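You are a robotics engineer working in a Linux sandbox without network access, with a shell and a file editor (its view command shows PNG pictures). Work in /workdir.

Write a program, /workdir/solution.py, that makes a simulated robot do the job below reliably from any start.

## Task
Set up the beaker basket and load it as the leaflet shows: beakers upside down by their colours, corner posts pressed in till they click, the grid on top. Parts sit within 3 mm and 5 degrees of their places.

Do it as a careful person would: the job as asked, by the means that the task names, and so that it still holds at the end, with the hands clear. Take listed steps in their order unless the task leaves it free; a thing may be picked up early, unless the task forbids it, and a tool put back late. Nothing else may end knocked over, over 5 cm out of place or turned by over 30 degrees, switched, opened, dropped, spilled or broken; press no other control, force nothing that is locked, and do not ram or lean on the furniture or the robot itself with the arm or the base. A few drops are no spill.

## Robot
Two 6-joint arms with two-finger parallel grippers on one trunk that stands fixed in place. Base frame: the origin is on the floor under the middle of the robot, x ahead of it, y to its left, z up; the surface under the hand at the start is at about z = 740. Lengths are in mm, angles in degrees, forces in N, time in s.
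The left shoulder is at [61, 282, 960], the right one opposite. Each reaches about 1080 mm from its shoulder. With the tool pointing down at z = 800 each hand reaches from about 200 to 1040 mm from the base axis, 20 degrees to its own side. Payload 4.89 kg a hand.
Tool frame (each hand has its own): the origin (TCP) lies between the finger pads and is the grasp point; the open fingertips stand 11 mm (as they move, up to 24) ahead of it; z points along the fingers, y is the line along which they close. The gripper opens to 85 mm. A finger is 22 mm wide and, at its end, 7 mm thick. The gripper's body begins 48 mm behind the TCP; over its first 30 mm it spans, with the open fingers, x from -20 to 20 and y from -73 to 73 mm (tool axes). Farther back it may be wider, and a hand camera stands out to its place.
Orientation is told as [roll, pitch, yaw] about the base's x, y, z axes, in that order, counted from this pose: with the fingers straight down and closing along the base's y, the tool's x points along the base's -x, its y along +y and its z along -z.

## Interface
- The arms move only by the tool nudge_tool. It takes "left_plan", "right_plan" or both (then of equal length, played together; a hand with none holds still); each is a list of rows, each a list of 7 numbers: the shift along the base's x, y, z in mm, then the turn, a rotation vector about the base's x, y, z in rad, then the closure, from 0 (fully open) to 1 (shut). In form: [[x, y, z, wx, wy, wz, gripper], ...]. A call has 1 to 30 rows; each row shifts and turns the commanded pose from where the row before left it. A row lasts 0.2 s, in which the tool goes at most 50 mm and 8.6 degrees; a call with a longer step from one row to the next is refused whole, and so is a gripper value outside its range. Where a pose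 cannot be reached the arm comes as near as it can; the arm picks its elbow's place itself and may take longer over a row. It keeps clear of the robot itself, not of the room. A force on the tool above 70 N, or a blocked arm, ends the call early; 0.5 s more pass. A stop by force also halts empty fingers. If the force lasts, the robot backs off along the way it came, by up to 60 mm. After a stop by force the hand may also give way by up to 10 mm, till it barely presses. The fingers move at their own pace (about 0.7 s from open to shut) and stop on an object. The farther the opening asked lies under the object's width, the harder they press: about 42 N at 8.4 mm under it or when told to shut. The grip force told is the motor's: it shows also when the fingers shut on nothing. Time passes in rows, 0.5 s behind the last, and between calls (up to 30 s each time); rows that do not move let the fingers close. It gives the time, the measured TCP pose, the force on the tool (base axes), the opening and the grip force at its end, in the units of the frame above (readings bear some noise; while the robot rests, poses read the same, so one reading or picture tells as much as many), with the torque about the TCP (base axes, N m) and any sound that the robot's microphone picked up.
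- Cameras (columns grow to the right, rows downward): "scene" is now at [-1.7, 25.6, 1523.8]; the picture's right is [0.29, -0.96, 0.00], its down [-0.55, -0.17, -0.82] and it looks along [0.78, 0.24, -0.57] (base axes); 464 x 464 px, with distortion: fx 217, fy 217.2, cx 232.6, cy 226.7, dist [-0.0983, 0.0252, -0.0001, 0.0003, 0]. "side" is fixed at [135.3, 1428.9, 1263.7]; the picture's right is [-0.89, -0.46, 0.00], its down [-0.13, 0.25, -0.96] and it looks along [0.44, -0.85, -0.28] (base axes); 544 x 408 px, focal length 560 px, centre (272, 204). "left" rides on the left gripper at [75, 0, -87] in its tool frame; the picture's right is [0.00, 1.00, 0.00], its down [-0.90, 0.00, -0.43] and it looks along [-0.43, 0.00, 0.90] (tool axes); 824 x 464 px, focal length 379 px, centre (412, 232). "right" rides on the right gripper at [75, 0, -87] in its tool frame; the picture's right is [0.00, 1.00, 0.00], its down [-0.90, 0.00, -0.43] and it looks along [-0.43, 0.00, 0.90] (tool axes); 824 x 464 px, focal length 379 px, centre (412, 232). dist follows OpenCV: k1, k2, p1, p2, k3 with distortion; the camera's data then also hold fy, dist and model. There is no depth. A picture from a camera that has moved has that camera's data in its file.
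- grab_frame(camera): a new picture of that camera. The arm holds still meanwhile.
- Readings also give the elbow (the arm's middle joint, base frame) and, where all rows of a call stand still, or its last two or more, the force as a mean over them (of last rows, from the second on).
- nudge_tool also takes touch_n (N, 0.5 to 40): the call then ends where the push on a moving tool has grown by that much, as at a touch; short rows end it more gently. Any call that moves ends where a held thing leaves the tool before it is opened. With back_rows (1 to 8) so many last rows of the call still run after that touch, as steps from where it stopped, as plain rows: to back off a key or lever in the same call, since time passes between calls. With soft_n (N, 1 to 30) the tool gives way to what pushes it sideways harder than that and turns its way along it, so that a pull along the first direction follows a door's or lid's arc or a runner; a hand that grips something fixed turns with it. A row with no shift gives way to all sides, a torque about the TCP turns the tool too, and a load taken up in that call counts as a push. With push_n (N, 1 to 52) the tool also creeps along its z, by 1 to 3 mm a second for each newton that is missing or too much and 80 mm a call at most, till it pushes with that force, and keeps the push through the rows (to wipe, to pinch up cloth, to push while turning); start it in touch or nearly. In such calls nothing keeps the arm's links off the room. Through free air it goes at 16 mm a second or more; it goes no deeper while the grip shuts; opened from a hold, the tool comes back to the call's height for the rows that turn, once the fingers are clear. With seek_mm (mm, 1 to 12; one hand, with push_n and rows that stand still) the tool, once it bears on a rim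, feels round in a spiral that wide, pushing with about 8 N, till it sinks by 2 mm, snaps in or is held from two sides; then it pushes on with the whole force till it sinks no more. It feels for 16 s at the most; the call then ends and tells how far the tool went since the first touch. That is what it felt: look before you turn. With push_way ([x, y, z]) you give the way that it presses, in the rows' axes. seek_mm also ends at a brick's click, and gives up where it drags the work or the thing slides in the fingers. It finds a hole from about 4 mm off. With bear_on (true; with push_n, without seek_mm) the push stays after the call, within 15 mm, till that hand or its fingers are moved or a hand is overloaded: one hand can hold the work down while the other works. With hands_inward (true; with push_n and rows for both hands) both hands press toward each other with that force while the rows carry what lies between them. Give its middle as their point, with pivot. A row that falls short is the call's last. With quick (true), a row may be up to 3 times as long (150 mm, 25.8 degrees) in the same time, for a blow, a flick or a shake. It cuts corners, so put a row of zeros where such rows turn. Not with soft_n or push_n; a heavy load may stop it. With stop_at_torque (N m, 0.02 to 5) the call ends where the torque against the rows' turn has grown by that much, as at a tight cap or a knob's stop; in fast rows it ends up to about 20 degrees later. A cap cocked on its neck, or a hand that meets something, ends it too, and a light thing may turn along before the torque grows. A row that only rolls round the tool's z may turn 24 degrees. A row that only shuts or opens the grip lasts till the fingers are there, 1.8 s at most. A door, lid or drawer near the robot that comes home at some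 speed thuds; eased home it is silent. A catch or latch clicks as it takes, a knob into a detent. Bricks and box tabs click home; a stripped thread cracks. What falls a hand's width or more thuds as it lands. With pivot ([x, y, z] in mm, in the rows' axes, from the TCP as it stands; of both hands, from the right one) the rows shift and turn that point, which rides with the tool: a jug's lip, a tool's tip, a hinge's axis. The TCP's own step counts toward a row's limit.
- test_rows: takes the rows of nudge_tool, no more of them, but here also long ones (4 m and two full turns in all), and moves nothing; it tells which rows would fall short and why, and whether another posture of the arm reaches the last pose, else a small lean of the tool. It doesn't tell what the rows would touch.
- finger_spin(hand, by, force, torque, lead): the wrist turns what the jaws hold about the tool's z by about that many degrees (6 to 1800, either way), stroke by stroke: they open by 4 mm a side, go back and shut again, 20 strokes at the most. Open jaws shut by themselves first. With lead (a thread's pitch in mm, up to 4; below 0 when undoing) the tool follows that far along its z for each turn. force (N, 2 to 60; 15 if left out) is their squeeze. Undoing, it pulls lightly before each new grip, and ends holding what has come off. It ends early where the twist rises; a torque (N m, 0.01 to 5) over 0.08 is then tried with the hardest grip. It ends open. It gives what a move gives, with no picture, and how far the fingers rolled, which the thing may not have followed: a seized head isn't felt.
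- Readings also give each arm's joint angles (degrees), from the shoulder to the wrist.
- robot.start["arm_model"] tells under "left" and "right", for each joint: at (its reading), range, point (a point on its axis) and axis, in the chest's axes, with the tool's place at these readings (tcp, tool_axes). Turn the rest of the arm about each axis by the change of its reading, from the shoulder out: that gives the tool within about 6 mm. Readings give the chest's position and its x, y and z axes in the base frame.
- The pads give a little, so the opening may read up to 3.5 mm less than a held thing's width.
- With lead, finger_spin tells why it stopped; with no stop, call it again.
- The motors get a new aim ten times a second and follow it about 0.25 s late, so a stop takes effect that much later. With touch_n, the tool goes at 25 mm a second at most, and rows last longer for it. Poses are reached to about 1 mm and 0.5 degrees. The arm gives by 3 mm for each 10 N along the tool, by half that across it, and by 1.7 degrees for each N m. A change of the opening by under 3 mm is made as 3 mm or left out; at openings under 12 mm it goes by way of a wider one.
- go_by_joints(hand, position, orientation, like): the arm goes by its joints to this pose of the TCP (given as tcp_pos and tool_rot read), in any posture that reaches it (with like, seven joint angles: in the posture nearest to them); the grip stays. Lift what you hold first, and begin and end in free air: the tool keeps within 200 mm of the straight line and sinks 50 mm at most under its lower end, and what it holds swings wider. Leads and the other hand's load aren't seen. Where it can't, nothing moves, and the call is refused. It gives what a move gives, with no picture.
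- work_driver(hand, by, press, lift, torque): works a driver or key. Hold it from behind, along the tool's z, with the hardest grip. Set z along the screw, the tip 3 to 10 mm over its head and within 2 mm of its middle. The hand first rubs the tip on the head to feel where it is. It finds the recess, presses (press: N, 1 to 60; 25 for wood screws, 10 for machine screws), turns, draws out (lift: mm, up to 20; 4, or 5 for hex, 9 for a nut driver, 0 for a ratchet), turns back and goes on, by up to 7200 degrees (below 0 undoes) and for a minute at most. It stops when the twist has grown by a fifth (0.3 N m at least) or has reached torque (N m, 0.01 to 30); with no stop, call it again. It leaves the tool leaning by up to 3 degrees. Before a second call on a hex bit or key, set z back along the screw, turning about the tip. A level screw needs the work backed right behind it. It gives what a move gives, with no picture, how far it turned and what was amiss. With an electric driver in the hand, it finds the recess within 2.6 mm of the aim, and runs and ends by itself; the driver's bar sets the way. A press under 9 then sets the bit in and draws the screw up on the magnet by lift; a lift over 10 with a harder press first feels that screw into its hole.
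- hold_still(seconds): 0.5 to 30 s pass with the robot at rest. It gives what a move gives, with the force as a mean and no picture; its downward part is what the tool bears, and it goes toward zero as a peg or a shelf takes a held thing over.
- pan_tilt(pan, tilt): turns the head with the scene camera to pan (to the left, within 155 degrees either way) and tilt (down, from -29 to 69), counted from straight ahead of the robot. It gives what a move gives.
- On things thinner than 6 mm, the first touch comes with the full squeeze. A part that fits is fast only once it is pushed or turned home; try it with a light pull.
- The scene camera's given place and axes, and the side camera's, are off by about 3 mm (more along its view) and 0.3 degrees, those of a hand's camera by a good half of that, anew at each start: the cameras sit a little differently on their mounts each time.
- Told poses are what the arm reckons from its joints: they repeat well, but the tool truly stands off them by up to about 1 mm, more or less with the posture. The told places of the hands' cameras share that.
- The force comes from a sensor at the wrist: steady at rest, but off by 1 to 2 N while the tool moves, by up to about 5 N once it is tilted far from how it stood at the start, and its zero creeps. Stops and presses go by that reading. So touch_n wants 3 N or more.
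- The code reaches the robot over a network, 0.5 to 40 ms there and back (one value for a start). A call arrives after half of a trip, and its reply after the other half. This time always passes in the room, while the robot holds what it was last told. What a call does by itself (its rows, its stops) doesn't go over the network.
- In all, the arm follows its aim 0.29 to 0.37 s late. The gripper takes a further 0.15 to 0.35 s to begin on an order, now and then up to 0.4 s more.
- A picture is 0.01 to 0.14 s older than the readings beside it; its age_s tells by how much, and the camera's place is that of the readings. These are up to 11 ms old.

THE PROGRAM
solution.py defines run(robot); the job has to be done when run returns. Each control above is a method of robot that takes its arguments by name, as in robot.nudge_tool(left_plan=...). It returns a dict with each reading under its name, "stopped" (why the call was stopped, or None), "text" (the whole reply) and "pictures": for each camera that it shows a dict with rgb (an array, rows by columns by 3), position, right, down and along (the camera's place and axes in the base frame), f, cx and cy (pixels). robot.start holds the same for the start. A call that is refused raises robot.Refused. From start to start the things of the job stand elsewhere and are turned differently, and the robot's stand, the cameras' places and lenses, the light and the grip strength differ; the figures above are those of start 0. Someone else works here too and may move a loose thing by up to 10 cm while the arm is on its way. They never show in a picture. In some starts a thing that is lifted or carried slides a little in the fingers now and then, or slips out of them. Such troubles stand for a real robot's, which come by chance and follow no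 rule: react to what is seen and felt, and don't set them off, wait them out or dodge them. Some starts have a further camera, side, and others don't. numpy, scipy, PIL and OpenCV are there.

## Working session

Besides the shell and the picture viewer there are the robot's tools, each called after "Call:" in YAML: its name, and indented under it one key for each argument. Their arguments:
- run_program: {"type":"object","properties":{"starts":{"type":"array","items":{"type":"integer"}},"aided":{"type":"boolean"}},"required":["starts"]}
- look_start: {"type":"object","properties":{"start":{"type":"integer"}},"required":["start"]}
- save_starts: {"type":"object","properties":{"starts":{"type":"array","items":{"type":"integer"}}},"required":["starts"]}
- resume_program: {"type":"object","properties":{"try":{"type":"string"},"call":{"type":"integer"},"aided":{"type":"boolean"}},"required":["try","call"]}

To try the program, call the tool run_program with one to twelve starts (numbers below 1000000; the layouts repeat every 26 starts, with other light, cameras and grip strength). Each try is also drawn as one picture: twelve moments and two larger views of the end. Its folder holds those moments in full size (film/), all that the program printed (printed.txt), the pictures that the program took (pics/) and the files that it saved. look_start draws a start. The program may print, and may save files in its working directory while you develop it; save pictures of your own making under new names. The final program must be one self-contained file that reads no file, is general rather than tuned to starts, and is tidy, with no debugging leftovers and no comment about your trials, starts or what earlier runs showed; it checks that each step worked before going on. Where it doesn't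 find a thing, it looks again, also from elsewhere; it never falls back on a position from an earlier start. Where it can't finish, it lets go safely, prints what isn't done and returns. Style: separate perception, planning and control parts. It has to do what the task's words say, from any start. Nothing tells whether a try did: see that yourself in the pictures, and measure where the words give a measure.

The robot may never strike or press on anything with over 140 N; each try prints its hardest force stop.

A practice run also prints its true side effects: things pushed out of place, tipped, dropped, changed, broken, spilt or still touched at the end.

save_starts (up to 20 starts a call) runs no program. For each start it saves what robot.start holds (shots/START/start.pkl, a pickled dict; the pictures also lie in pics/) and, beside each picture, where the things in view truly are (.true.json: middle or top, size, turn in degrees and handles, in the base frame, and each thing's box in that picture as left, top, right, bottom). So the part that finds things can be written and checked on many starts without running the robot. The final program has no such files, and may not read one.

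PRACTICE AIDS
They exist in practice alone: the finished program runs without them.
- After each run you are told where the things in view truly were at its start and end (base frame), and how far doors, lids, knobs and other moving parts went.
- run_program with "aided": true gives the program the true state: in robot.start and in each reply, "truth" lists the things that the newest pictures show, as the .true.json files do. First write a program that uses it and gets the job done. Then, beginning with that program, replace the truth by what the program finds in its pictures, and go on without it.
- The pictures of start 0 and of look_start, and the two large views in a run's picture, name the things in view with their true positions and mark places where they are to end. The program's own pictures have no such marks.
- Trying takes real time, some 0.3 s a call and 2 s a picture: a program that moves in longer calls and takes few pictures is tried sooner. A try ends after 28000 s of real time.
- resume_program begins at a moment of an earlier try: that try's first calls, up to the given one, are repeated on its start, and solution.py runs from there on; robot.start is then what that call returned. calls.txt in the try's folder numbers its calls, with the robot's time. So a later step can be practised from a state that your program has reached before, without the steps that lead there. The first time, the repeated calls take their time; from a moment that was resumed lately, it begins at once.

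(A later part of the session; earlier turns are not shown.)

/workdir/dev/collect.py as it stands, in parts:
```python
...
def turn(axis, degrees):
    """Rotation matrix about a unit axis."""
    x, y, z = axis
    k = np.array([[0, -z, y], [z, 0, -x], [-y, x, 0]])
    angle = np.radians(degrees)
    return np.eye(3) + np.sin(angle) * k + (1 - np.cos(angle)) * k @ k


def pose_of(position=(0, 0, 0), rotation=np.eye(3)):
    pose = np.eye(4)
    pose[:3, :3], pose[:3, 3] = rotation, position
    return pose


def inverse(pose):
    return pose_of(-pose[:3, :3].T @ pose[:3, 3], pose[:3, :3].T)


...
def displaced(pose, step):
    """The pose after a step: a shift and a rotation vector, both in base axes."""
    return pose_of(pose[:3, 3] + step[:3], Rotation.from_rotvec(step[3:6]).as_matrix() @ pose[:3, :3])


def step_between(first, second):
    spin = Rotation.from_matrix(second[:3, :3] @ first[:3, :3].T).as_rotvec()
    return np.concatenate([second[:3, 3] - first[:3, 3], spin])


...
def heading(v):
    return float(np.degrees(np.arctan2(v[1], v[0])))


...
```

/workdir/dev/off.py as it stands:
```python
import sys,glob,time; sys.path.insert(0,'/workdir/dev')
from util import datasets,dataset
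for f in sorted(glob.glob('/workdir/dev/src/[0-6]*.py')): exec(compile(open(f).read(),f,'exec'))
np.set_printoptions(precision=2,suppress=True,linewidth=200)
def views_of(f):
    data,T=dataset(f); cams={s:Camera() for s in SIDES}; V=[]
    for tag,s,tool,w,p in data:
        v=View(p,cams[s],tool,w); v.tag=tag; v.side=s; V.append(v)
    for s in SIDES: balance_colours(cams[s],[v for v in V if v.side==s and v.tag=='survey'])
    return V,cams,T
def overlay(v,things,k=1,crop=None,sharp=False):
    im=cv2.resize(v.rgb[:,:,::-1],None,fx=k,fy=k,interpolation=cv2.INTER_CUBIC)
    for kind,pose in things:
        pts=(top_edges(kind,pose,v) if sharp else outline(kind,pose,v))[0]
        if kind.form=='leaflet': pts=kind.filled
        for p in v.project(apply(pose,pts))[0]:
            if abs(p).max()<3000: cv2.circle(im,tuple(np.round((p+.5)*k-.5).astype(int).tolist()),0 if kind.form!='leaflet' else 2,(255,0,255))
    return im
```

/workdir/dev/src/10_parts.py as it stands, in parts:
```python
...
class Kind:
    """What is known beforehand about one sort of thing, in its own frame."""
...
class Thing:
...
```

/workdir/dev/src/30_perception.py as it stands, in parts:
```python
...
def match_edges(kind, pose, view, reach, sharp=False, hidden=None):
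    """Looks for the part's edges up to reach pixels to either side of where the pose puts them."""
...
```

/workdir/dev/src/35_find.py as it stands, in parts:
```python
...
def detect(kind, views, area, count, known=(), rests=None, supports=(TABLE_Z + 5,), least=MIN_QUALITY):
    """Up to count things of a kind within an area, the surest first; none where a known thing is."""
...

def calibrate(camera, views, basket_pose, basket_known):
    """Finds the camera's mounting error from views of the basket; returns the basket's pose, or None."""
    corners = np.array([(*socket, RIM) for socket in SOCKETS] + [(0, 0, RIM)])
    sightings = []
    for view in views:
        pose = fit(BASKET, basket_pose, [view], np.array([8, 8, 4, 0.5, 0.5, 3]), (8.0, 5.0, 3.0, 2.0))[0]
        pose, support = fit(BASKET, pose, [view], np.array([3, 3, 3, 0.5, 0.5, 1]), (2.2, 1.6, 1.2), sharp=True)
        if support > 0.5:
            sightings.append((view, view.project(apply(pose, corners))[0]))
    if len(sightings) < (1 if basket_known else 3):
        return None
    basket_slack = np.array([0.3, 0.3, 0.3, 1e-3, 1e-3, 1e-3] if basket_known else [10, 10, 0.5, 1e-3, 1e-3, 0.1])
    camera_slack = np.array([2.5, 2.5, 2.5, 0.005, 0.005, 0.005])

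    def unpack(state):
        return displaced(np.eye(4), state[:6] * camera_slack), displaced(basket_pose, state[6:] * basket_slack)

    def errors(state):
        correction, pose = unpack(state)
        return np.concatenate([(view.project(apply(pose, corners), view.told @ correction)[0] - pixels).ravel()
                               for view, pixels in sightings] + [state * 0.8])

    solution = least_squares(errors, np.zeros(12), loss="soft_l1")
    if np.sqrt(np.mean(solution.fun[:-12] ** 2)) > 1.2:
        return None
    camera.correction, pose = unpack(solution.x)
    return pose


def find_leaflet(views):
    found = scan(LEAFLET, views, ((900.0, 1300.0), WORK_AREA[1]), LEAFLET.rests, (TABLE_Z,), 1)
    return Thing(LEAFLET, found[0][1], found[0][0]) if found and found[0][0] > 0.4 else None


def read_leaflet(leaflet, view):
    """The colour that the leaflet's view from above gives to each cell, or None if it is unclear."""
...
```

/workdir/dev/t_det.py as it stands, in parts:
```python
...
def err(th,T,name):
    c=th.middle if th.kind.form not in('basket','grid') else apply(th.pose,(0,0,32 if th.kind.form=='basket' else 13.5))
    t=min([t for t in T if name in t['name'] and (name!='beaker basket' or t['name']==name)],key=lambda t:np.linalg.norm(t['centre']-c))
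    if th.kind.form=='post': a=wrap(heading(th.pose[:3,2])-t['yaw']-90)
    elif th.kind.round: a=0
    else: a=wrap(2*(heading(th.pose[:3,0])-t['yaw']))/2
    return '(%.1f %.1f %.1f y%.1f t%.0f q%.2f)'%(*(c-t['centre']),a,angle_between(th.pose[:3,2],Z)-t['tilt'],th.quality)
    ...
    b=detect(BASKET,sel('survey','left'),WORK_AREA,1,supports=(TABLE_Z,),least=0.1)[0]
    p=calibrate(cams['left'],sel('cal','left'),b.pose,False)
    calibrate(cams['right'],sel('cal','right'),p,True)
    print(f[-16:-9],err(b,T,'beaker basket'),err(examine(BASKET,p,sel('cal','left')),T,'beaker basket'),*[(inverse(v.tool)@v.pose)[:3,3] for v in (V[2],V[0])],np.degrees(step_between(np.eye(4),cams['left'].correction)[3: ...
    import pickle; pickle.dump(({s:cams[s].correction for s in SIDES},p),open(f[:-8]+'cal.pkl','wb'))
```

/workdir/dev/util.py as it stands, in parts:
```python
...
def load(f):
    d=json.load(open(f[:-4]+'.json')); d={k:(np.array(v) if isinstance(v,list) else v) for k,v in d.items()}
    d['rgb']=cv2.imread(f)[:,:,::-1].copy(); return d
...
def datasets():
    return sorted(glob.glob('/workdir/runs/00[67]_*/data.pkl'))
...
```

```bash
cd /workdir; python3 - <<'E'
p='dev/src/35_find.py'; s=open(p).read()
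a=s.index("def calibrate("); b=s.index("def find_leaflet")
s=s[:a]+'''def levelled(pose, z=TABLE_Z):
    return pose_of((*pose[:2, 3], z), turn(Z, heading(pose[:3, 0])))


def calibrate(camera, views, basket_pose, basket_known):
    """Finds the camera's mounting error from views of the basket; returns the basket's pose, or None."""
    matches = []
    for view in views:
        pose = fit(BASKET, basket_pose, [view], np.array([8, 8, 4, 0.5, 0.5, 3]), (8.0, 5.0, 3.0, 2.0))[0]
        pose, support = fit(BASKET, pose, [view], np.array([3, 3, 3, 0.5, 0.5, 1]), (2.2, 1.6, 1.2), sharp=True)
        if support > 0.5:
            matches.append(match_edges(BASKET, pose, view, 2.0, sharp=True))
    if len(matches) < (1 if basket_known else 3):
        return None
    basket_slack = np.array([0.02, 0.02, 0.02, 1e-4, 1e-4, 1e-4] if basket_known else [10, 10, 0.15, 3e-4, 3e-4, 0.1])
    camera_slack = np.array([1.0, 1.0, 1.0, 0.001, 0.001, 0.001])

    def unpack(state):
        return displaced(np.eye(4), state[:6] * camera_slack), displaced(basket_pose, state[6:] * basket_slack)

    def errors(state):
        correction, pose = unpack(state)
        return np.concatenate([m.errors(pose, m.view.told @ correction) for m in matches] + [state])

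    solution = least_squares(errors, np.zeros(12), loss="soft_l1", f_scale=0.5)
    if np.median(np.abs(solution.fun)) > 0.55:
        return None
    camera.correction, pose = unpack(solution.x)
    return pose


'''+s[b:]
open(p,'w').write(s)
p='dev/t_det.py'; s=open(p).read()
s=s.replace("b.pose,False","levelled(b.pose),False")
s+='''    F=Kind('f','f','black',[box((-11,11),(42.6,50),(-26,11)),box((-11,11),(-50,-42.6),(-26,11))],None,None,[])
    for s in SIDES:
        o=[]
        for v in sel('cal',s)+sel('div',s)+sel('post',s):
            q=fit(F,v.tool,[v],np.array([3,3,3,.01,.01,.01]),(3,2,1,.5,.5))[0]; o.append((inverse(v.tool)@q)[:3,3])
        print('      fingers',s,np.median(o,0),end='')
    print()
'''
s=s.replace("print(f[-16:-9],err(b,T,'beaker basket'),","print(f[-11:-9],").replace(",np.degrees(step_between(np.eye(4),cams['left'].correction)[3:]),'%.1fs'%(time.time()-t0))",",end='')")
open(p,'w').write(s)
E
python3 dev/t_det.py
cat > dev/t_det2.py <<'E'
exec(open('/workdir/dev/t_det.py').read().split("if __name__")[0])
import pickle
for f in datasets():
    V,cams,T=views_of(f); cal,bp=pickle.load(open(f[:-8]+'cal.pkl','rb'))
    for s in SIDES: cams[s].correction=cal[s]
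    S=[v for v in V if v.tag in('survey',)]; known=[Thing(BASKET,bp)]; print(f[-11:-9],end=' ')
    LV=[v for v in V if v.tag=='leaflet']; L=find_leaflet(LV); t=[t for t in T if 'leaflet' in t['name']][0]
    print('leaf %.2f'%L.quality,(L.pose[:3,3]+turn(Z,90)@L.pose[:3,0]*96.5-t['centre'])[:2].round(),round(heading(L.pose[:3,0])-t['yaw']),''.join(c[0] for c in read_leaflet(L,LV[0]) or '?'),end=' ')
    for kind,n,name in((LONG_DIVIDER,1,'long'),(SHORT_DIVIDER,2,'short'),(GRID,1,'hold'),(BEAKERS['red'],4,'juice'),(BEAKERS['blue'],2,'juice'),(POST,4,'post')):
        t0=time.time(); th=detect(kind,S,WORK_AREA,n+1,known,least=0.1)
        es=[err(x,T,name) for x in th[:n]]; nums=np.array([[float(a.strip('()ytq')) for a in e.split()] for e in es])
        print('|',name,len(th[:n]),'d%.1f y%.0f t%.0f q%.2f/%.2f'%(abs(nums[:,:3]).max(),abs(nums[:,3]).max(),abs(nums[:,4]).max(),nums[:,5].min(),th[n].quality if len(th)>n else 0),'%.0fs'%(time.time()-t0),end=' ')
    print(flush=True)
E
python3 dev/t_det2.py
```

```text
t0 (0.4 0.3 -0.2 y-0.1 t0 q0.86) [ 75.49  -0.9  -84.71] [ 75.15  -0.26 -84.27]      fingers left [0. 0. 0.]      fingers right [-0.55  0.38 -0.33]
t1 (-0.9 -0.8 0.1 y-0.1 t0 q0.85) [ 74.03  -0.04 -86.22] [ 72.63  -0.59 -84.46]      fingers left [0. 0. 0.]      fingers right [0. 0. 0.]
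28 (-0.2 0.7 -0.5 y-0.6 t0 q0.85) [ 73.77   0.43 -88.25] [ 74.31   1.15 -82.6 ]      fingers left [0. 0. 0.]      fingers right [0. 0. 0.]
29 (-0.6 0.7 -1.1 y-0.2 t0 q0.87) [ 74.45   0.12 -85.15] [ 74.16   0.84 -85.68]      fingers left [0. 0. 0.]      fingers right [0. 0. 0.]
33 (0.0 0.3 -0.7 y0.1 t0 q0.87) [ 74.97  -0.11 -84.49] [ 74.73  -0.7  -84.67]      fingers left [0. 0. 0.]      fingers right [0. 0. 0.]
34 (0.3 -0.6 0.1 y-0.0 t0 q0.86) [ 73.56  -0.39 -86.51] [ 72.37   1.19 -86.14]      fingers left [0. 0. 0.]      fingers right [0. 0. 0.]
35 (-0.5 -1.1 -1.2 y-0.7 t0 q0.87) [ 77.67   1.45 -89.14] [ 74.32   3.29 -88.22]      fingers left [0. 0. 0.]      fingers right [0. 0. 0.]
36 (0.2 0.8 -0.5 y-0.4 t0 q0.84) [ 75.24  -1.07 -87.67] [ 76.84   2.08 -89.34]      fingers left [0. 0. 0.]      fingers right [0. 0. 0.]
37 (-0.5 -0.2 -0.4 y-0.1 t0 q0.85) [ 75.88  -0.57 -88.47] [ 76.67  -1.34 -91.43]      fingers left [0. 0. 0.]      fingers right [ 0.17 -0.78 -0.24]
40 (0.4 0.2 -0.7 y-0.2 t0 q0.84) [ 76.65   0.81 -89.72] [ 76.34   0.69 -89.34]      fingers left [0. 0. 0.]      fingers right [0.   0.38 0.21]
42 (-0.7 0.5 -0.6 y0.0 t0 q0.86) [ 75.32   1.74 -87.74] [ 71.34   0.85 -83.7 ]      fingers left [0. 0. 0.]      fingers right [0. 0. 0.]
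47 (-0.6 0.8 -0.6 y-0.1 t0 q0.85) [ 75.24   1.89 -87.21] [ 75.45   1.2  -84.65]      fingers left [0. 0. 0.]      fingers right [0. 0. 0.]
t0 leaf 0.83 [4. 1.] -1 rrbbrr | long 1 d1.2 y1 t0 q0.81/0.17 5s | short 2 d1.2 y0 t0 q0.71/0.68 4s | hold 1 d1.0 y0 t0 q0.75/0.22 6s | juice 4 d1.1 y0 t2 q0.82/0.00 4s | juice 2 d0.9 y0 t0 q0.95/0.12 3s | post 4 d1.3 y1 t1 q0.58/0.39 7s 
t1 leaf 0.81 [-0. -0.] -1 rrbbrr | long 1 d0.3 y0 t1 q0.78/0.25 4s | short 2 d360.1 y5 t92 q0.59/0.57 4s | hold 1 d0.3 y0 t0 q0.78/0.00 4s | juice 4 d1.0 y0 t1 q0.83/0.15 5s | juice 2 d1.0 y0 t2 q0.89/0.26 4s | post 4 d651.9 y180 t0 q0.51/0.43 6s 
28 leaf 0.80 [ 6. -1.] 1 rrbbrr | long 1 d0.8 y0 t0 q0.81/0.57 4s | short 2 d3.1 y0 t0 q0.58/0.57 4s | hold 1 d0.6 y0 t0 q0.84/0.00 3s | juice 4 d1.3 y0 t1 q0.82/0.11 3s | juice 2 d0.8 y0 t0 q0.91/0.22 3s | post 4 d759.0 y180 t86 q0.57/0.52 7s 
29 leaf 0.82 [2. 0.] -2 rrbbrr | long 1 d1.4 y0 t0 q0.81/0.17 4s | short 2 d1.2 y0 t0 q0.66/0.60 5s | hold 1 d1.1 y0 t0 q0.79/0.00 4s | juice 4 d25.2 y0 t95 q0.20/0.00 3s | juice 2 d0.6 y0 t1 q0.94/0.00 3s | post 4 d711.0 y180 t87 q0.42/0.36 6s 
33 leaf 0.83 [-1. -3.] 0 rrbbrr | long 1 d0.3 y0 t0 q0.81/0.18 5s | short 2 d406.7 y10 t90 q0.65/0.64 4s | hold 1 d0.5 y1 t0 q0.76/0.00 4s | juice 4 d1.5 y0 t2 q0.83/0.00 3s | juice 2 d0.6 y0 t1 q0.87/0.00 3s | post 4 d0.9 y180 t3 q0.47/0.39 6s 
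34 leaf 0.81 [ 6. -3.] -1 rrbbrr | long 1 d3.5 y0 t0 q0.75/0.19 4s | short 2 d401.6 y90 t91 q0.67/0.66 4s | hold 1 d2.5 y0 t0 q0.78/0.00 4s | juice 4 d3.7 y0 t5 q0.68/0.00 3s | juice 2 d2.5 y0 t0 q0.81/0.00 2s | post 4 d693.6 y180 t2 q0.53/0.45 6s 
35 leaf 0.82 [ 2. -2.] -2 rrbbrr | long 1 d4.4 y0 t1 q0.41/0.38 4s | short 2 d376.6 y9 t89 q0.58/0.58 4s | hold 1 d2.7 y0 t1 q0.59/0.00 4s | juice 4 d3.2 y0 t2 q0.73/0.18 3s | juice 2 d3.0 y0 t1 q0.69/0.00 2s | post 4 d847.5 y26 t2 q0.45/0.37 6s 
36 leaf 0.81 [ 1. -1.] -1 rrbbrr | long 1 d1.5 y0 t0 q0.80/0.24 4s | short 2 d407.5 y7 t86 q0.73/0.70 4s | hold 1 d0.8 y1 t0 q0.82/0.00 3s | juice 4 d1.7 y0 t3 q0.78/0.00 3s | juice 2 d0.8 y0 t1 q0.74/0.20 3s | post 4 d657.6 y180 t86 q0.52/0.51 7s 
37 leaf 0.72 [3. 1.] 0 rrbbrr | long 1 d1.1 y0 t1 q0.63/0.20 3s | short 2 d410.6 y11 t94 q0.62/0.57 4s | hold 1 d1.3 y0 t0 q0.77/0.00 4s | juice 4 d2.6 y0 t2 q0.61/0.00 3s | juice 2 d0.8 y0 t1 q0.73/0.26 3s | post 4 d2.7 y180 t3 q0.55/0.40 7s 
40 leaf 0.76 [ 2. -1.] -1 rrbbrr | long 1 d1.0 y0 t0 q0.77/0.53 4s | short 2 d375.3 y0 t91 q0.57/0.51 3s | hold 1 d0.8 y0 t0 q0.69/0.17 4s | juice 4 d20.8 y0 t93 q0.50/0.00 3s | juice 2 d0.8 y0 t1 q0.74/0.18 3s | post 4 d782.3 y153 t2 q0.49/0.46 6s 
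42 leaf 0.81 [-1. -0.] -1 rrbbrr | long 1 d1.8 y0 t0 q0.81/0.22 4s | short 2 d398.1 y77 t89 q0.67/0.66 4s | hold 1 d2.0 y0 t0 q0.81/0.00 4s | juice 4 d3.7 y0 t4 q0.46/0.37 4s | juice 2 d2.6 y0 t2 q0.67/0.10 3s | post 4 d713.3 y180 t2 q0.50/0.46 6s 
47 leaf 0.80 [-1. -1.] 0 rrbbrr | long 1 d1.3 y0 t2 q0.58/0.13 4s | short 2 d372.8 y3 t88 q0.54/0.53 4s | hold 1 d2.1 y0 t1 q0.65/0.00 4s | juice 4 d2.1 y0 t1 q0.85/0.00 4s | juice 2 d2.4 y0 t1 q0.77/0.19 3s | post 4 d663.4 y180 t3 q0.40/0.29 6s 
```

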